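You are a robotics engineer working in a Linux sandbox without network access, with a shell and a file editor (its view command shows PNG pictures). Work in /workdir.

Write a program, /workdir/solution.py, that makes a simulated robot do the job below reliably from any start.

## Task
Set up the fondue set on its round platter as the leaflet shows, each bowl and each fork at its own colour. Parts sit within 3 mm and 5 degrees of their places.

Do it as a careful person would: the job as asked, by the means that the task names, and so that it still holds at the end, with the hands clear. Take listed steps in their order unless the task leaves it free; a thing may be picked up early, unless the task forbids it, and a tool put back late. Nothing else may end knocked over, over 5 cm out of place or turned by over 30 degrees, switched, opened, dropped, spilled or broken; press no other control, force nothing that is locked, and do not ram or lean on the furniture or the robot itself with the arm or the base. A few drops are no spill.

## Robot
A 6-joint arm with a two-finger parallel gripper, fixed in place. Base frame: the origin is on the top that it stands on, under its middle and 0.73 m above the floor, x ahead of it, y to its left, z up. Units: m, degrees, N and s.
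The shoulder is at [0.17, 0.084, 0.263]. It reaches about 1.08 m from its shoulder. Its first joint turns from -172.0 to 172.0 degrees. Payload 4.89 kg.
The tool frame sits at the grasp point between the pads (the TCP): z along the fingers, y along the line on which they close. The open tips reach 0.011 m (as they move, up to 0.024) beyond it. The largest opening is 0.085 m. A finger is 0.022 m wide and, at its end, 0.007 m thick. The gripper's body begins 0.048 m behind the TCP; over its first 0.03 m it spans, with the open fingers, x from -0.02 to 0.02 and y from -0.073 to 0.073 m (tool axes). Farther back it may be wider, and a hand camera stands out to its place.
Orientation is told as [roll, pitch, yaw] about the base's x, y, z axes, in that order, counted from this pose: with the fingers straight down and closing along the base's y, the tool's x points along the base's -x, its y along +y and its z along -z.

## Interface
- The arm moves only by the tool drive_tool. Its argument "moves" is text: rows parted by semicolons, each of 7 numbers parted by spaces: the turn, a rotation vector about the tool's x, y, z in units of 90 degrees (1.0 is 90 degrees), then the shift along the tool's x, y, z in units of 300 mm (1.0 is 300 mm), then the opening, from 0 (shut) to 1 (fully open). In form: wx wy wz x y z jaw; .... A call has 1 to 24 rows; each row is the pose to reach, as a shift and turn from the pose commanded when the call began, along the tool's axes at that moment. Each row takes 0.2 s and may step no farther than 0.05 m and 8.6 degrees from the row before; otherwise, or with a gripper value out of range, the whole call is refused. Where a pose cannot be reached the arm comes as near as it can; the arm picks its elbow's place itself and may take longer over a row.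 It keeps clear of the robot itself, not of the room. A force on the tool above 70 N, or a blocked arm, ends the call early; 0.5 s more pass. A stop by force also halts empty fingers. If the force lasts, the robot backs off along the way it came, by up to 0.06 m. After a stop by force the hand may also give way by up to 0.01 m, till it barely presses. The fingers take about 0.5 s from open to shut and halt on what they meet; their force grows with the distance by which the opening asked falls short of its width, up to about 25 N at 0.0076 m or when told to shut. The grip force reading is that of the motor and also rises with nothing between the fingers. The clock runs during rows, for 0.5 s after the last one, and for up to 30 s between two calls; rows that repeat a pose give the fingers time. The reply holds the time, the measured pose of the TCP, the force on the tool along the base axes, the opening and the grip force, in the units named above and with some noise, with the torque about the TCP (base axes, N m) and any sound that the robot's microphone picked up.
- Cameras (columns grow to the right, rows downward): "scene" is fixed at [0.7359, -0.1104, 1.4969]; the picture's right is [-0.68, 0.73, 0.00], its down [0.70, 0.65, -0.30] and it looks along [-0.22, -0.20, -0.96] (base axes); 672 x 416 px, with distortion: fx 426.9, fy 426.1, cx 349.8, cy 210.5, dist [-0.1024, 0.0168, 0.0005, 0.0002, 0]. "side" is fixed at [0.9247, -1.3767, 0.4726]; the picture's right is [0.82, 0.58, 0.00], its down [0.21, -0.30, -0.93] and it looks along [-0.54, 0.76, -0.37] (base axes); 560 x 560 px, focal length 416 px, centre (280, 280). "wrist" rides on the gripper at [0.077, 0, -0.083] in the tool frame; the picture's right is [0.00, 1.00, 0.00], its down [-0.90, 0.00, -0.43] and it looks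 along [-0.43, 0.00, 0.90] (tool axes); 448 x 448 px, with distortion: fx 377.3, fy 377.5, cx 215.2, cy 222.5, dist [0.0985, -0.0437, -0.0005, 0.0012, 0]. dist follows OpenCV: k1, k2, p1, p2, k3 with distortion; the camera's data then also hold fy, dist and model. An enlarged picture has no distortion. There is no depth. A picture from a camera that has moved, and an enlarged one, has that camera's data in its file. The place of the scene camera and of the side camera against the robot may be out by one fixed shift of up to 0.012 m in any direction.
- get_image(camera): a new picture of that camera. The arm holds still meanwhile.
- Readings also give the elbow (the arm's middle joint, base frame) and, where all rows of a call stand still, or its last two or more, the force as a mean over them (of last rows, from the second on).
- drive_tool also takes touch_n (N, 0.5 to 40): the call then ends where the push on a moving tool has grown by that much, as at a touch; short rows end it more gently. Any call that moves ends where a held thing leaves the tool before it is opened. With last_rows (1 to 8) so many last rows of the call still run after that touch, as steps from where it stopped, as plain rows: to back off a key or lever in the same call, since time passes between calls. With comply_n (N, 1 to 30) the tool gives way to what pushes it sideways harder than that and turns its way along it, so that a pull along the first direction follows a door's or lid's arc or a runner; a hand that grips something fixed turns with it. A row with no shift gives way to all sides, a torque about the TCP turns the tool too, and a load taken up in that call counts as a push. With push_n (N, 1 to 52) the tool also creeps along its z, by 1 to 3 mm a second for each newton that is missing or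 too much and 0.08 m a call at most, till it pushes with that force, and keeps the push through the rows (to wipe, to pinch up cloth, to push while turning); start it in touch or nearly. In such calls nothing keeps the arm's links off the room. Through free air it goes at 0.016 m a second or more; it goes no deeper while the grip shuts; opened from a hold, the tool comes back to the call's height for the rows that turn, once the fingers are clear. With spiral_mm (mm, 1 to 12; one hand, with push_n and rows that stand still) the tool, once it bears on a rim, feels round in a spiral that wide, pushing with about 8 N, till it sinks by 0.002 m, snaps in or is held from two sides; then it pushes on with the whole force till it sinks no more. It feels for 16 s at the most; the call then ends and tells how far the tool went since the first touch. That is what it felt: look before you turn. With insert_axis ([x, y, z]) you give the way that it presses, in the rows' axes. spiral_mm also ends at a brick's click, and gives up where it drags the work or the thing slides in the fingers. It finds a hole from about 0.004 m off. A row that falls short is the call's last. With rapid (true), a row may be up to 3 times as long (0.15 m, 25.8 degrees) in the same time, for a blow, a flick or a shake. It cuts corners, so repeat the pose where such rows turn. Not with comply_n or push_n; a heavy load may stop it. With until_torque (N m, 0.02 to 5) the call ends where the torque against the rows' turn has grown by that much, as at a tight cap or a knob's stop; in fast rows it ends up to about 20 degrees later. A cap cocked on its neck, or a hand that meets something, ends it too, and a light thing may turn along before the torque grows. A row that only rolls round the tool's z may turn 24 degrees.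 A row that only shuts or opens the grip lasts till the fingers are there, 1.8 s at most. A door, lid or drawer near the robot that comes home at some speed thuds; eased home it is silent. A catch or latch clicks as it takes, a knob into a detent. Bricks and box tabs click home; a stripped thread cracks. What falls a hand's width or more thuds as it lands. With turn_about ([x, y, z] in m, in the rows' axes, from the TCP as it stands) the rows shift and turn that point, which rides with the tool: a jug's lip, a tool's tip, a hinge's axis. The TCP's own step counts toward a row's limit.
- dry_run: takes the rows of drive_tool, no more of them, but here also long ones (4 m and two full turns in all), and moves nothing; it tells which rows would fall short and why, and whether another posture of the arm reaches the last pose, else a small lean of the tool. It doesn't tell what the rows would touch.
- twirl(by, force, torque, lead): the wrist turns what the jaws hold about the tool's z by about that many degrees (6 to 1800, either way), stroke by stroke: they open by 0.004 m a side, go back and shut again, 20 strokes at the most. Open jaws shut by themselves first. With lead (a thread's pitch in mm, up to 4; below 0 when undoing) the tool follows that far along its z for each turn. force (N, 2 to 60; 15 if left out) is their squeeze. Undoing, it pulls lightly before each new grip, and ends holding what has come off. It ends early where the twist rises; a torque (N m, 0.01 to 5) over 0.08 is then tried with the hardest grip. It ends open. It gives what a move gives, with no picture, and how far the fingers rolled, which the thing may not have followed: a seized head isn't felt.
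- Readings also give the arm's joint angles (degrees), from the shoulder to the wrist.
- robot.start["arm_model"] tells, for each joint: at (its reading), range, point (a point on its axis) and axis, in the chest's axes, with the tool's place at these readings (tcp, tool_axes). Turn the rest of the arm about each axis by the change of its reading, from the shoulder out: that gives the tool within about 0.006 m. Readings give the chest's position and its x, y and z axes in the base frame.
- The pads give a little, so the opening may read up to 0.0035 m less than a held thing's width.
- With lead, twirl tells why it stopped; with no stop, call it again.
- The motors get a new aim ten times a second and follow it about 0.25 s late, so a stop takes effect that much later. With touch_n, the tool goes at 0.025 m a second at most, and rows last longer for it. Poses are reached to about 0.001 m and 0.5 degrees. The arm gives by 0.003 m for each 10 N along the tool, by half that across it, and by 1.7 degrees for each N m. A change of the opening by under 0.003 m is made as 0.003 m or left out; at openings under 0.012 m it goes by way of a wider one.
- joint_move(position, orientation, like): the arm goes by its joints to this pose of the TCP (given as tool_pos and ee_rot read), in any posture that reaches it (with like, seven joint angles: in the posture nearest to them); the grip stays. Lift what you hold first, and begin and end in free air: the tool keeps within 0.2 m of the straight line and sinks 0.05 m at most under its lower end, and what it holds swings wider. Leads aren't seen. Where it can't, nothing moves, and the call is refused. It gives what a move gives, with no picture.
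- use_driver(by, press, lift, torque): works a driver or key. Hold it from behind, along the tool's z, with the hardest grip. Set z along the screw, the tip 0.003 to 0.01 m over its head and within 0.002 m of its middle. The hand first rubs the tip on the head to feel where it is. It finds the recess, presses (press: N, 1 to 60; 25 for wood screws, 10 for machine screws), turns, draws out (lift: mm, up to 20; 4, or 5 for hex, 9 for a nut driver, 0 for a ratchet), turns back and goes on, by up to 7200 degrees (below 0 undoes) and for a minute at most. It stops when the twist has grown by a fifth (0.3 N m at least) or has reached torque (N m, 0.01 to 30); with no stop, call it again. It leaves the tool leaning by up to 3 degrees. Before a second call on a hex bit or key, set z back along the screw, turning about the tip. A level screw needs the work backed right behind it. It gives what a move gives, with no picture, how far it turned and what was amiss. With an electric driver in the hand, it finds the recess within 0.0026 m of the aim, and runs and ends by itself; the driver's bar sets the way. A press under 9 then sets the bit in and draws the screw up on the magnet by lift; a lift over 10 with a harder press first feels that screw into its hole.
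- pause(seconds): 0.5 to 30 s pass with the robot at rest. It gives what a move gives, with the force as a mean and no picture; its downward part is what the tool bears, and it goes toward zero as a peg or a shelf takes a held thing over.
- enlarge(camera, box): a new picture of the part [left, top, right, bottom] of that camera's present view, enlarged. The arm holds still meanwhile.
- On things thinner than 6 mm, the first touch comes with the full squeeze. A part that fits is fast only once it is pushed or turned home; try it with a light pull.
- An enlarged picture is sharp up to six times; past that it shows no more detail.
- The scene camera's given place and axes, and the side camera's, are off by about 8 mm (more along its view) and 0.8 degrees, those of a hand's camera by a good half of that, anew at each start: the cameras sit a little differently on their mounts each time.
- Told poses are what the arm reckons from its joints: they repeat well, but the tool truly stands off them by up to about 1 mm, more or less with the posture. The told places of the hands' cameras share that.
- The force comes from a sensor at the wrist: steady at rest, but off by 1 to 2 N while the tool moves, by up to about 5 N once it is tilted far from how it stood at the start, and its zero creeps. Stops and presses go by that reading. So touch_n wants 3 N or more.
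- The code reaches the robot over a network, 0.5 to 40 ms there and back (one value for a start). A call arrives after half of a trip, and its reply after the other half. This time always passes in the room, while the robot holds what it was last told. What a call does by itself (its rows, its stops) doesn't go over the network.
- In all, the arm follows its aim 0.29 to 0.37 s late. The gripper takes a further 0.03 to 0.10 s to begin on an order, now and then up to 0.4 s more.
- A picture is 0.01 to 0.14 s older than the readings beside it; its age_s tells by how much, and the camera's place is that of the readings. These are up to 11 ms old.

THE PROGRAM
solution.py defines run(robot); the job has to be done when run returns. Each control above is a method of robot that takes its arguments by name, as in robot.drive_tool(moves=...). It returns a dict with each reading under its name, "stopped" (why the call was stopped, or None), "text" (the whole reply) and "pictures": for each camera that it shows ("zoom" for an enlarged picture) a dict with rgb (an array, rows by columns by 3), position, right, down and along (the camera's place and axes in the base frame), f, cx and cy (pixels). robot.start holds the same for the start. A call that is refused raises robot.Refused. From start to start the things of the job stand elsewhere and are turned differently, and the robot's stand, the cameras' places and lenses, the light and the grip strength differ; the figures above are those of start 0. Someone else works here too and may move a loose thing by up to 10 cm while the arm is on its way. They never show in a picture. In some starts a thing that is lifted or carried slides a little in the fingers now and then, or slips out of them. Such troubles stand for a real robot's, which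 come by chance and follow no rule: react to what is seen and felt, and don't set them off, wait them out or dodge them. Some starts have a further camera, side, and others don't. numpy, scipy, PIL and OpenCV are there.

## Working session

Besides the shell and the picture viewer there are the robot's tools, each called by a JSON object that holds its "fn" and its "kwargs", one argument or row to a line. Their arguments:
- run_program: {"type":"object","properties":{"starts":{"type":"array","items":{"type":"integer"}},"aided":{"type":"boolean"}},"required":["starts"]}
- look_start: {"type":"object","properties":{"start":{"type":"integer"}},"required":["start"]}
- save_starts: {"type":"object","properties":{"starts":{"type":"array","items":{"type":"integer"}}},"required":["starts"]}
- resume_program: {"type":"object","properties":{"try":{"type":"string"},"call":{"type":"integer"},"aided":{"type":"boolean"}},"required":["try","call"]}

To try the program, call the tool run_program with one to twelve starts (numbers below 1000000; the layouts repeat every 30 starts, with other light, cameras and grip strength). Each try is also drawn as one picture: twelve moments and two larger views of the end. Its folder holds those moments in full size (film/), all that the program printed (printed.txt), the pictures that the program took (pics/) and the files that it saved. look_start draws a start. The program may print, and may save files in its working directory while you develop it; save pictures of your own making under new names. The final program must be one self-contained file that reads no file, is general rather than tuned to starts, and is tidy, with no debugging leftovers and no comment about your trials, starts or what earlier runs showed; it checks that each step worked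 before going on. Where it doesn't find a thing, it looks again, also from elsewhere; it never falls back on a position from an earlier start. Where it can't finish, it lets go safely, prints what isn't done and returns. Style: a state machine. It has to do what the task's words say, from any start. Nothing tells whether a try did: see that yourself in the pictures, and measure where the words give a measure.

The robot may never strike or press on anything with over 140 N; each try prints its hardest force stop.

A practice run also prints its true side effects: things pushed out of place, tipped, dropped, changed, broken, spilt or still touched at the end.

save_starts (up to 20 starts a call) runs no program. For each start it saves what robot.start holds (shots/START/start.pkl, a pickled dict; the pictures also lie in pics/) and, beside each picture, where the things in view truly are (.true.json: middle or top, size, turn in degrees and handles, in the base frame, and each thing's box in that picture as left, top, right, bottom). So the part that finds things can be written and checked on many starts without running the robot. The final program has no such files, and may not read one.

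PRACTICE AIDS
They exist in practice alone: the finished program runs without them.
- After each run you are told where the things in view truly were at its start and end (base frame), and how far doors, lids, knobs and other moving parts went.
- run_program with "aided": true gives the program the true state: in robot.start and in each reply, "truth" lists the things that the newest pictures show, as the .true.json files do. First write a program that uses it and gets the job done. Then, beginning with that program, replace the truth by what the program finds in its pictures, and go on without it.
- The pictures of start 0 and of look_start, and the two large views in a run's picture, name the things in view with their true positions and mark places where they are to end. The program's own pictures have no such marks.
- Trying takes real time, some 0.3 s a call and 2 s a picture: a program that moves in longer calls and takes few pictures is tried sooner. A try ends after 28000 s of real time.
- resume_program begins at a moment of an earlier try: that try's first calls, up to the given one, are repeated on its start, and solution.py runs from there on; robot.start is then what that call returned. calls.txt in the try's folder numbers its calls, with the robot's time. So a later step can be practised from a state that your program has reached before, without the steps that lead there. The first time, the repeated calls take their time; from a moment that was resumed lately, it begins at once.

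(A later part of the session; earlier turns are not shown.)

```bash
cd /workdir; ls -la src dev tmp runs | head -150
```

```text
dev:
total 52
drwxr-xr-x 2 agent agent 4096 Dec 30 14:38 .
drwxr-xr-x 9 agent agent 4096 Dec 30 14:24 ..
-rw-r--r-- 1 agent agent  324 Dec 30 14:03 build.py
-rw-r--r-- 1 agent agent 1482 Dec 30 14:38 data.py
-rw-r--r-- 1 agent agent 4328 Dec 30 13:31 explib.py
-rw-r--r-- 1 agent agent 2890 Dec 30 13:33 fit.py
-rw-r--r-- 1 agent agent 1585 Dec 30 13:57 m_plat.py
-rw-r--r-- 1 agent agent  960 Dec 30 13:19 mont.py
-rw-r--r-- 1 agent agent 8571 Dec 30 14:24 phys.py
-rw-r--r-- 1 agent agent 1478 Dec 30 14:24 spy.py

runs:
total 96
drwxr-xr-x 24 agent agent 4096 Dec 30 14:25 .
drwxr-xr-x  9 agent agent 4096 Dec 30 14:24 ..
drwxr-xr-x  3 agent agent 4096 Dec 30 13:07 002_start1
drwxr-xr-x  4 agent agent 4096 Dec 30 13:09 004_start5
drwxr-xr-x  4 agent agent 4096 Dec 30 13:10 005_start5
drwxr-xr-x  4 agent agent 4096 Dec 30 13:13 006_start5
drwxr-xr-x  4 agent agent 4096 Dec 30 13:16 007_start1
drwxr-xr-x  4 agent agent 4096 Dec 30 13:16 007_start5
drwxr-xr-x  4 agent agent 4096 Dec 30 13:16 007_start8
drwxr-xr-x  4 agent agent 4096 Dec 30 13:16 007_start9
drwxr-xr-x  4 agent agent 4096 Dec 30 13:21 008_start1
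drwxr-xr-x  4 agent agent 4096 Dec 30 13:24 009_start1
drwxr-xr-x  4 agent agent 4096 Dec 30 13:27 010_start1
drwxr-xr-x  4 agent agent 4096 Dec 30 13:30 011_start1
drwxr-xr-x  4 agent agent 4096 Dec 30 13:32 012_start6
drwxr-xr-x  4 agent agent 4096 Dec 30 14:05 013_start16
drwxr-xr-x  4 agent agent 4096 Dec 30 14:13 014_start16
drwxr-xr-x  4 agent agent 4096 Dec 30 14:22 015_start16
drwxr-xr-x  4 agent agent 4096 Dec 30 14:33 016_start31
drwxr-xr-x  4 agent agent 4096 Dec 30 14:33 016_start32
drwxr-xr-x  4 agent agent 4096 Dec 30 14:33 016_start35
drwxr-xr-x  4 agent agent 4096 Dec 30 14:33 016_start38
drwxr-xr-x  4 agent agent 4096 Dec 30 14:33 016_start39
drwxr-xr-x  4 agent agent 4096 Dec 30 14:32 016_start44

src:
total 56
drwxr-xr-x 2 agent agent  4096 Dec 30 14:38 .
drwxr-xr-x 9 agent agent  4096 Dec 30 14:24 ..
-rw-r--r-- 1 agent agent  3046 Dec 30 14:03 a_geometry.py
-rw-r--r-- 1 agent agent  3208 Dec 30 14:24 b_parts.py
-rw-r--r-- 1 agent agent 10374 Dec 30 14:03 c_arm.py
-rw-r--r-- 1 agent agent  3186 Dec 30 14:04 d_grasp.py
-rw-r--r-- 1 agent agent  6691 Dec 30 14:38 e_shapes.py
-rw-r--r-- 1 agent agent 12896 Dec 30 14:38 f_vision.py

tmp:
total 17264
drwxr-xr-x 2 agent agent    4096 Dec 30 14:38 .
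drwxr-xr-x 9 agent agent    4096 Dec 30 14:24 ..
-rw-r--r-- 1 agent agent 1723945 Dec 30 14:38 a.png
-rw-r--r-- 1 agent agent 1396117 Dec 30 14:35 b.png
-rw-r--r-- 1 agent agent 2042345 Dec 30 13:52 c.png
-rw-r--r-- 1 agent agent     695 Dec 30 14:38 c1.py
-rw-r--r-- 1 agent agent     766 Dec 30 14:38 cams.pkl
-rw-r--r-- 1 agent agent    1546 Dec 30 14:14 e1.py
-rw-r--r-- 1 agent agent     723 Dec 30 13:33 plat.pkl
-rw-r--r-- 1 agent agent     747 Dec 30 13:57 plat2.pkl
-rw-r--r-- 1 agent agent 4058627 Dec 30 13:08 scenes0.png
-rw-r--r-- 1 agent agent 4242056 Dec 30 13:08 scenes1.png
-rw-r--r-- 1 agent agent 4176401 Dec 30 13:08 scenes2.png
-rw-r--r-- 1 agent agent     331 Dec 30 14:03 t1.py
```

```bash
cd /workdir; cat src/a_geometry.py src/b_parts.py src/c_arm.py
```

```text
"""Sets up the fondue set on its platter, in the leaflet's order, guided by the wrist camera.

Poses are 4 x 4 matrices in the base frame; lengths are in metres and angles in degrees.
A part's own frame has its origin in the middle of its foot and z along its axis.
"""
import itertools

import cv2
import numpy as np
from scipy.optimize import least_squares
from scipy.spatial.transform import Rotation


# ------------------------------------------------------------------ geometry

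UP = np.array([0.0, 0.0, 1.0])
FINGERS_DOWN = np.diag([-1.0, 1.0, -1.0])
norm = np.linalg.norm


def unit(v):
    return np.asarray(v, float) / norm(v)


def wrap(angle, period=360.0):
    return (angle + period / 2) % period - period / 2


def polar(radius, angle, z=0.0):
    a = np.radians(angle)
    return np.array([radius * np.cos(a), radius * np.sin(a), z])


def azimuth(v):
    return np.degrees(np.arctan2(v[1], v[0]))


def rotation(vector):
    """Rotation matrix of a rotation vector given in degrees."""
    return cv2.Rodrigues(np.radians(np.asarray(vector, float)))[0]


def rotation_vector(matrix):
    return Rotation.from_matrix(matrix).as_rotvec(degrees=True)


def frame(position=(0, 0, 0), axes=np.eye(3)):
    pose = np.eye(4)
    pose[:3, :3], pose[:3, 3] = axes, position
    return pose


def spun(yaw, position=(0, 0, 0)):
    return frame(position, rotation(yaw * UP))


def inverse(pose):
    return frame(-pose[:3, :3].T @ pose[:3, 3], pose[:3, :3].T)


def apply(pose, points):
    return np.asarray(points, float) @ pose[:3, :3].T + pose[:3, 3]


def shifted(pose, shift):
    return frame(pose[:3, 3] + shift, pose[:3, :3])


def swing(start, end):
    """Rotation vector of the shortest turn from one direction to another."""
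    axis = np.cross(start, end)
    if norm(axis) < 1e-9:
        return np.zeros(3) if np.dot(start, end) > 0 else np.array([180.0, 0, 0])
    return unit(axis) * np.degrees(np.arctan2(norm(axis), np.dot(start, end)))


def tilt_of(pose):
    return norm(swing(UP, pose[:3, 2]))


def yaw_of(pose):
    return azimuth(rotation(swing(pose[:3, 2], UP)) @ pose[:3, 0])


def hand_pose(position, yaw, pitch=0.0, roll=0.0):
    """Fingers down, turned by yaw, then pitched about the closing line and rolled."""
    axes = rotation(yaw * UP) @ FINGERS_DOWN @ rotation([0, pitch, 0]) @ rotation([roll, 0, 0])
    return frame(position, axes)


def circle(radius, count, centre=(0, 0, 0), start=0.0):
    a = start + np.arange(count) * 2 * np.pi / count
    return np.stack([radius * np.cos(a), radius * np.sin(a), 0 * a], 1) + centre


def line_distance(points, start, end):
    line = end - start
    along = np.clip((points - start) @ line / (line @ line + 1e-12), 0, 1)
    return norm(points - start - along[:, None] * line, axis=1)


def box_distance(points, low, high):
    """Signed distances (points by boxes) to boxes that lie along the axes."""
    outside = np.maximum(low - points[:, None], points[:, None] - high)
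    return norm(np.maximum(outside, 0), axis=2) + np.minimum(outside.max(2), 0)


# ------------------------------------------------------------------ the set, as the leaflet shows it

SEAT_ANGLE = dict(red=90, purple=150, white=210, blue=270, yellow=30, green=330)
TUBE_ANGLE = dict(red=60, purple=120, white=180, blue=240, yellow=0, green=300)
SEAT_CIRCLE, TUBE_CIRCLE, LEG_CIRCLE = 0.1075, 0.1255, 0.059
PLATTER_TOP, TUBE_TOP = 0.022, 0.082
RACK_TOP, FORK_PITCH, FORK_LENGTH = 0.068, 0.040, 0.230
TRAY_TOP = 0.008


def upright(radius, bottom, top, at=(0, 0, 0)):
    return np.array(at) + bottom * UP, np.array(at) + top * UP, radius


# Rough solids for keeping clear: cylinders given by both ends and the radius.
SOLIDS = dict(
    burner=[upright(0.029, 0, 0.030)],
    top=[upright(0.030, 0, 0.009), upright(0.016, 0.009, 0.023)],
    bowl=[upright(0.029, 0, 0.036)],
    stand=[upright(0.066, 0.078, 0.088)] + [upright(0.004, 0, 0.08, polar(LEG_CIRCLE, a)) for a in (0, 120, 240)],
    pot=[upright(0.070, 0, 0.085), (polar(0.07, 0, 0.055), polar(0.17, 0, 0.075), 0.012)],
    ring=[upright(0.064, 0, 0.014), upright(0.028, 0.014, 0.028)],
    fork=[upright(0.004, 0, 0.14), upright(0.008, 0.14, FORK_LENGTH)],
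    platter=[upright(0.145, 0.015, 0.024)]
    + [upright(0.0075, 0.02, TUBE_TOP, polar(TUBE_CIRCLE, a)) for a in TUBE_ANGLE.values()],
    rack=[(np.array([x, -0.125, z]), np.array([x, 0.125, z]), 0.010) for x in (-0.01, 0.01) for z in (0.03, 0.06)],
)
# Smallest turn about its axis that leaves a part looking the same (0: any turn does).
SYMMETRY = dict(burner=0, top=0, bowl=0, stand=120, pot=360, ring=60, fork=0)


def outline(solids):
    """Balls (x, y, z, radius) that trace the surface of a set of cylinders."""
    balls = []
    for start, end, radius in solids:
        levels = np.linspace(start, end, int(norm(end - start) / 0.014) + 2)
        if radius <= 0.012:
            balls += [[*level, radius] for level in levels]
            continue
        rings = [(level, radius) for level in levels] + [(end, r) for r in np.arange(0.01, radius - 0.01, 0.025)]
        for level, r in rings:
            balls += [[*point, 0.001] for point in circle(r, int(r / 0.0022) + 6, level)]
    return np.array(balls)


OUTLINES = {kind: outline(solids) for kind, solids in SOLIDS.items()}


class Thing:
    """A loose thing and where it was last seen."""

    def __init__(self, kind, colour=None):
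        self.kind, self.colour = kind, colour
        self.name = f"{colour} {kind}" if colour else kind
        self.pose = None
        self.placed = False

    @property
    def position(self):
        return self.pose[:3, 3]

    def balls(self):
        balls = OUTLINES[self.kind]
        return np.c_[apply(self.pose, balls[:, :3]), balls[:, 3]]

    def place_on_platter(self):
        """The thing's goal in the platter's frame."""
        if self.kind == "bowl":
            return frame(polar(SEAT_CIRCLE, SEAT_ANGLE[self.colour], PLATTER_TOP))
        if self.kind == "fork":
            return frame(polar(TUBE_CIRCLE, TUBE_ANGLE[self.colour], PLATTER_TOP))
        height = dict(burner=0.0, top=0.0235, stand=0.0, pot=0.0805, ring=0.159)[self.kind]
        return spun(SEAT_ANGLE["green"] if self.kind == "pot" else 0, (PLATTER_TOP + height) * UP)


# ------------------------------------------------------------------ the arm's shape and its clearance

FULL_OPENING = 0.085
SHOULDER = np.array([0.06, 0.0, 0.263])
UPPER_ARM, FOREARM = 0.425, 0.392
LINK_RADII = np.array([0.080, 0.080, 0.065, 0.060, 0.046])
ARM_MARGIN = 0.008


def posture(pose):
    """Joint angles (1, 2, 4, 5, 6, 7) and the links' end points, or None out of reach."""
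    tcp, x, y, z = pose[:3, 3], pose[:3, 0], pose[:3, 1], pose[:3, 2]
    wrist = tcp - 0.242 * z - SHOULDER
    if np.hypot(*wrist[:2]) < 0.2:
        return None
    j1 = np.arctan2(wrist[1], wrist[0]) - np.arcsin(0.134 / np.hypot(*wrist[:2]))
    ahead = np.array([np.cos(j1), np.sin(j1), 0])
    side = np.array([-ahead[1], ahead[0], 0])
    if abs(z @ side) > 0.95:
        return None
    link = unit(z[2] * -ahead + (z @ ahead) * UP)
    knuckle = wrist - 0.1 * link
    out, up = knuckle @ ahead, knuckle[2]
    bend = (out ** 2 + up ** 2 - UPPER_ARM ** 2 - FOREARM ** 2) / (2 * UPPER_ARM * FOREARM)
    if not -0.92 < bend < 0.965:
        return None
    j4 = np.arccos(bend)
    j2 = np.arctan2(out, up) - np.arctan2(FOREARM * np.sin(j4), UPPER_ARM + FOREARM * bend)
    j5 = j2 + j4 + np.arctan2(link[2], link @ ahead)
    joints = np.degrees([j1, j2, j4, j5, np.arccos(z @ side), np.arctan2(y @ link, -x @ link)])
    if abs(joints[5]) > 168 or not -55 < joints[3] < 200:
        return None
    elbow = UPPER_ARM * (np.sin(j2) * ahead + np.cos(j2) * UP)
    links = [(0.138 * side, elbow + 0.138 * side), (elbow + 0.007 * side, knuckle - 0.127 * side),
             (knuckle - 0.127 * side, knuckle), (knuckle, wrist), (wrist, wrist + 0.11 * z)]
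    return joints, np.array(links) + SHOULDER


def finger_reach(gap):
    """How far the finger tips stand out beyond the TCP."""
    return np.sqrt(0.0572 ** 2 - (gap / 2 - 0.005) ** 2) - 0.0332


def hand_boxes(gap):
    """Boxes in the tool frame, for y >= 0: pad, finger, linkage, body and camera mount."""
    tip, half = finger_reach(gap), gap / 2
    boxes = np.array([[-0.011, half, tip - 0.02, 0.011, half + 0.010, tip],
                      [-0.012, half, tip - 0.04, 0.012, half + 0.016, tip - 0.018],
                      [-0.020, max(half - 0.012, 0), -0.05, 0.020, half + 0.031, tip - 0.036],
                      [-0.020, -0.1, -0.100, 0.020, 0.062 + 0.13 * gap, -0.048],
                      [-0.042, -0.1, -0.150, 0.042, 0.042, -0.075],
                      [-0.064, -0.1, -0.116, 0.103, 0.024, -0.072]])
    return boxes[:, :3], boxes[:, 3:]


def load_distance(solids, points):
    """Signed distances from points, given in a part's frame, to that part."""
    nearest = []
    for start, end, radius in solids:
        length = norm(end - start)
        along = (points - start) @ (end - start) / length
        across = norm(points - start - np.outer(along / length, end - start), axis=1)
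        outside = np.stack([across - radius, np.maximum(-along, along - length)], 1)
        nearest.append(norm(np.maximum(outside, 0), axis=1) + np.minimum(outside.max(1), 0))
    return np.min(nearest, 0)


class Space:
    """Tells how much room the arm, the hand and a held part have among the obstacles."""

    def __init__(self, balls):
        self.points, self.radii = balls[:, :3], balls[:, 3]

    def arm_room(self, pose):
        found = posture(pose)
        if found is None:
            return -1.0
        room = 1.0
        for (start, end), radius in zip(found[1], LINK_RADII):
            low = min(start[2], end[2])
            near = self.points[:, 2] > low - radius - 0.05
            gaps = line_distance(self.points[near], start, end) - self.radii[near]
            room = min(room, gaps.min(initial=low - TRAY_TOP) - radius - ARM_MARGIN)
        return room

    def hand_room(self, pose, gap):
        low, high = hand_boxes(gap)
        local = apply(inverse(pose), self.points)
        local[:, 1] = abs(local[:, 1])
        near = (abs(local - [0.02, 0, -0.06]) < [0.14, 0.13, 0.14]).all(1)
        gaps = box_distance(local[near], low, high).min(1) - self.radii[near]
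        rise = pose[2, :3] * [1, -np.sign(pose[2, 1]), 1]
        lowest = pose[2, 3] + (np.where(rise > 0, low, high) @ rise).min()
        return gaps.min(initial=lowest + 0.005)

    def load_room(self, pose, kind):
        local = apply(inverse(pose), self.points)
        near = norm(local, axis=1) < 0.3
        gaps = load_distance(SOLIDS[kind], local[near]) - self.radii[near]
        balls = OUTLINES[kind]
        return gaps.min(initial=(apply(pose, balls[:, :3])[:, 2] - balls[:, 3]).min() - TRAY_TOP)

    def room(self, poses, gap, load=None, give_up=-0.02):
        """The least room along the poses; load is (kind, the part's pose in the tool frame)."""
        least = 1.0
        for pose in poses:
            least = min(least, self.arm_room(pose))
            if least > give_up:
                least = min(least, self.hand_room(pose, gap))
            if least > give_up and load:
                least = min(least, self.load_room(pose @ load[1], load[0]))
            if least <= give_up:
                break
        return least


def lean_and_yaw(pose):
    """Splits the tool's orientation; the yaw is unwound as the last joint has to turn."""
    lean = swing(-UP, pose[:3, 2])
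    yaw = azimuth(rotation(-lean) @ -pose[:3, 0])
    wrist = pose[:3, 3] - 0.242 * pose[:3, 2] - SHOULDER
    found = posture(pose)
    natural = found[0][0] - found[0][5] if found else azimuth(wrist) - 15
    return lean, natural + wrap(yaw - natural)


def between(start, end, step=0.045, turn=8.0):
    """Poses along the straight way from one pose (left out) to another."""
    (lean0, yaw0), (lean1, yaw1) = lean_and_yaw(start), lean_and_yaw(end)
    shift = end[:3, 3] - start[:3, 3]
    count = int(max(norm(shift) / step, (abs(yaw1 - yaw0) + norm(lean1 - lean0)) / turn) + 0.999)
    return [frame(start[:3, 3] + f * shift,
                  rotation(lean0 + f * (lean1 - lean0)) @ rotation((yaw0 + f * (yaw1 - yaw0)) * UP) @ FINGERS_DOWN)
            for f in np.linspace(0, 1, max(count, 1) + 1)[1:]]


def along_way(corners, step=0.045, turn=8.0):
    return [pose for start, end in zip(corners, corners[1:]) for pose in between(start, end, step, turn)]


def find_way(space, start, end, gap, load=None):
    """Corners of a short way with good room between two poses, or None."""
    def at_height(pose, z):
        return shifted(pose, max(z - pose[2, 3], 0) * UP)

    def candidates():
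        yield []
        low, middle = min(start[2, 3], end[2, 3]), (start[:3, 3] + end[:3, 3]) / 2
        for z in low + np.array([0.03, 0.07, 0.12, 0.18, 0.25, 0.32]):
            above_start, above_end = at_height(start, z), at_height(end, z)
            yield [above_start, above_end]
            halfway = between(above_start, above_end, 0.01)
            for out in (0.07, 0.15):
                yield [above_start, shifted(halfway[len(halfway) // 2], [out, 0, 0]), above_end]
        random = np.random.default_rng(0)
        for _ in range(120):
            z = low + random.uniform(0.02, 0.32)
            via = [*(middle[:2] + random.normal([0.06, 0], 0.1)), z]
            yield [at_height(start, z * random.integers(2)), frame(via, start[:3, :3]),
                   frame(via, end[:3, :3]), at_height(end, z * random.integers(2))]

    wanted = min(0.015, space.room([start, end], gap, load) - 0.002)
    best, best_room = None, min(wanted, 0.003) - 0.002
    for vias in candidates():
        corners = [start]
        for pose in vias + [end]:
            if not np.allclose(pose, corners[-1], atol=1e-4):
                corners.append(pose)
        room = space.room(along_way(corners, 0.02), gap, load, give_up=best_room)
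        if room >= wanted:
            return corners[1:]
        if room > best_room:
            best, best_room = corners[1:], room
    return best


# ------------------------------------------------------------------ driving the arm

class Arm:
    """Drives the tool by absolute poses and keeps track of the pose last commanded."""

    def __init__(self, robot):
        self.robot = robot
        self.read(robot.start)
        self.aim = self.pose
        self.opening = min(self.gap, FULL_OPENING)

    def read(self, reply):
        self.reply = reply
        axes = Rotation.from_euler("xyz", reply["ee_rot"], degrees=True).as_matrix() @ FINGERS_DOWN
        self.pose = frame(reply["tool_pos"], axes)
        self.gap = reply["finger_gap"]
        self.force = np.array(reply.get("mean force", reply["force"]))

    def drive(self, poses, **options):
        """Runs through the poses, one to a row; returns why it was stopped, or None."""
        while poses:
            back = inverse(self.aim)
            batch = list(itertools.takewhile(lambda pose: np.trace(back[:3, :3] @ pose[:3, :3]) > -0.9, poses[:24]))
            poses = poses[len(batch):]
            rows = [[*rotation_vector(step[:3, :3]) / 90, *step[:3, 3] / 0.3, self.opening / FULL_OPENING]
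                    for step in (back @ pose for pose in batch)]
            moves = ";".join(" ".join(f"{value:.5f}" for value in row) for row in rows)
            self.read(self.robot.drive_tool(moves=moves, **options))
            stopped = self.reply["stopped"]
            if stopped and "row's line" in stopped:
                line = batch[-1][:3, 3] - self.aim[:3, 3]
                done = (self.pose[:3, 3] - self.aim[:3, 3]) @ line / (line @ line + 1e-12)
                self.aim = shifted(self.aim, done * line)
            elif stopped or norm(batch[-1][:3, 3] - self.pose[:3, 3]) > 0.015:
                self.aim = self.pose
                stopped = stopped or "fell short"
            else:
                self.aim = batch[-1]
            if stopped:
                return stopped
        return None

    def move(self, *corners, step=0.045, turn=8.0, rest=1, **options):
        poses = along_way([self.aim, *corners], step, turn) or [self.aim]
        return self.drive(poses + poses[-1:] * rest, **options)

    def feel(self, pose, force=4.0, step=0.005):
        """Creeps toward the pose; tells whether it met something on the way."""
        return self.move(pose, step=step, rest=0, touch_n=force) is not None

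    def set_opening(self, opening):
        self.opening = float(np.clip(opening, 0, FULL_OPENING))
        return self.drive([self.aim] * 3)
```

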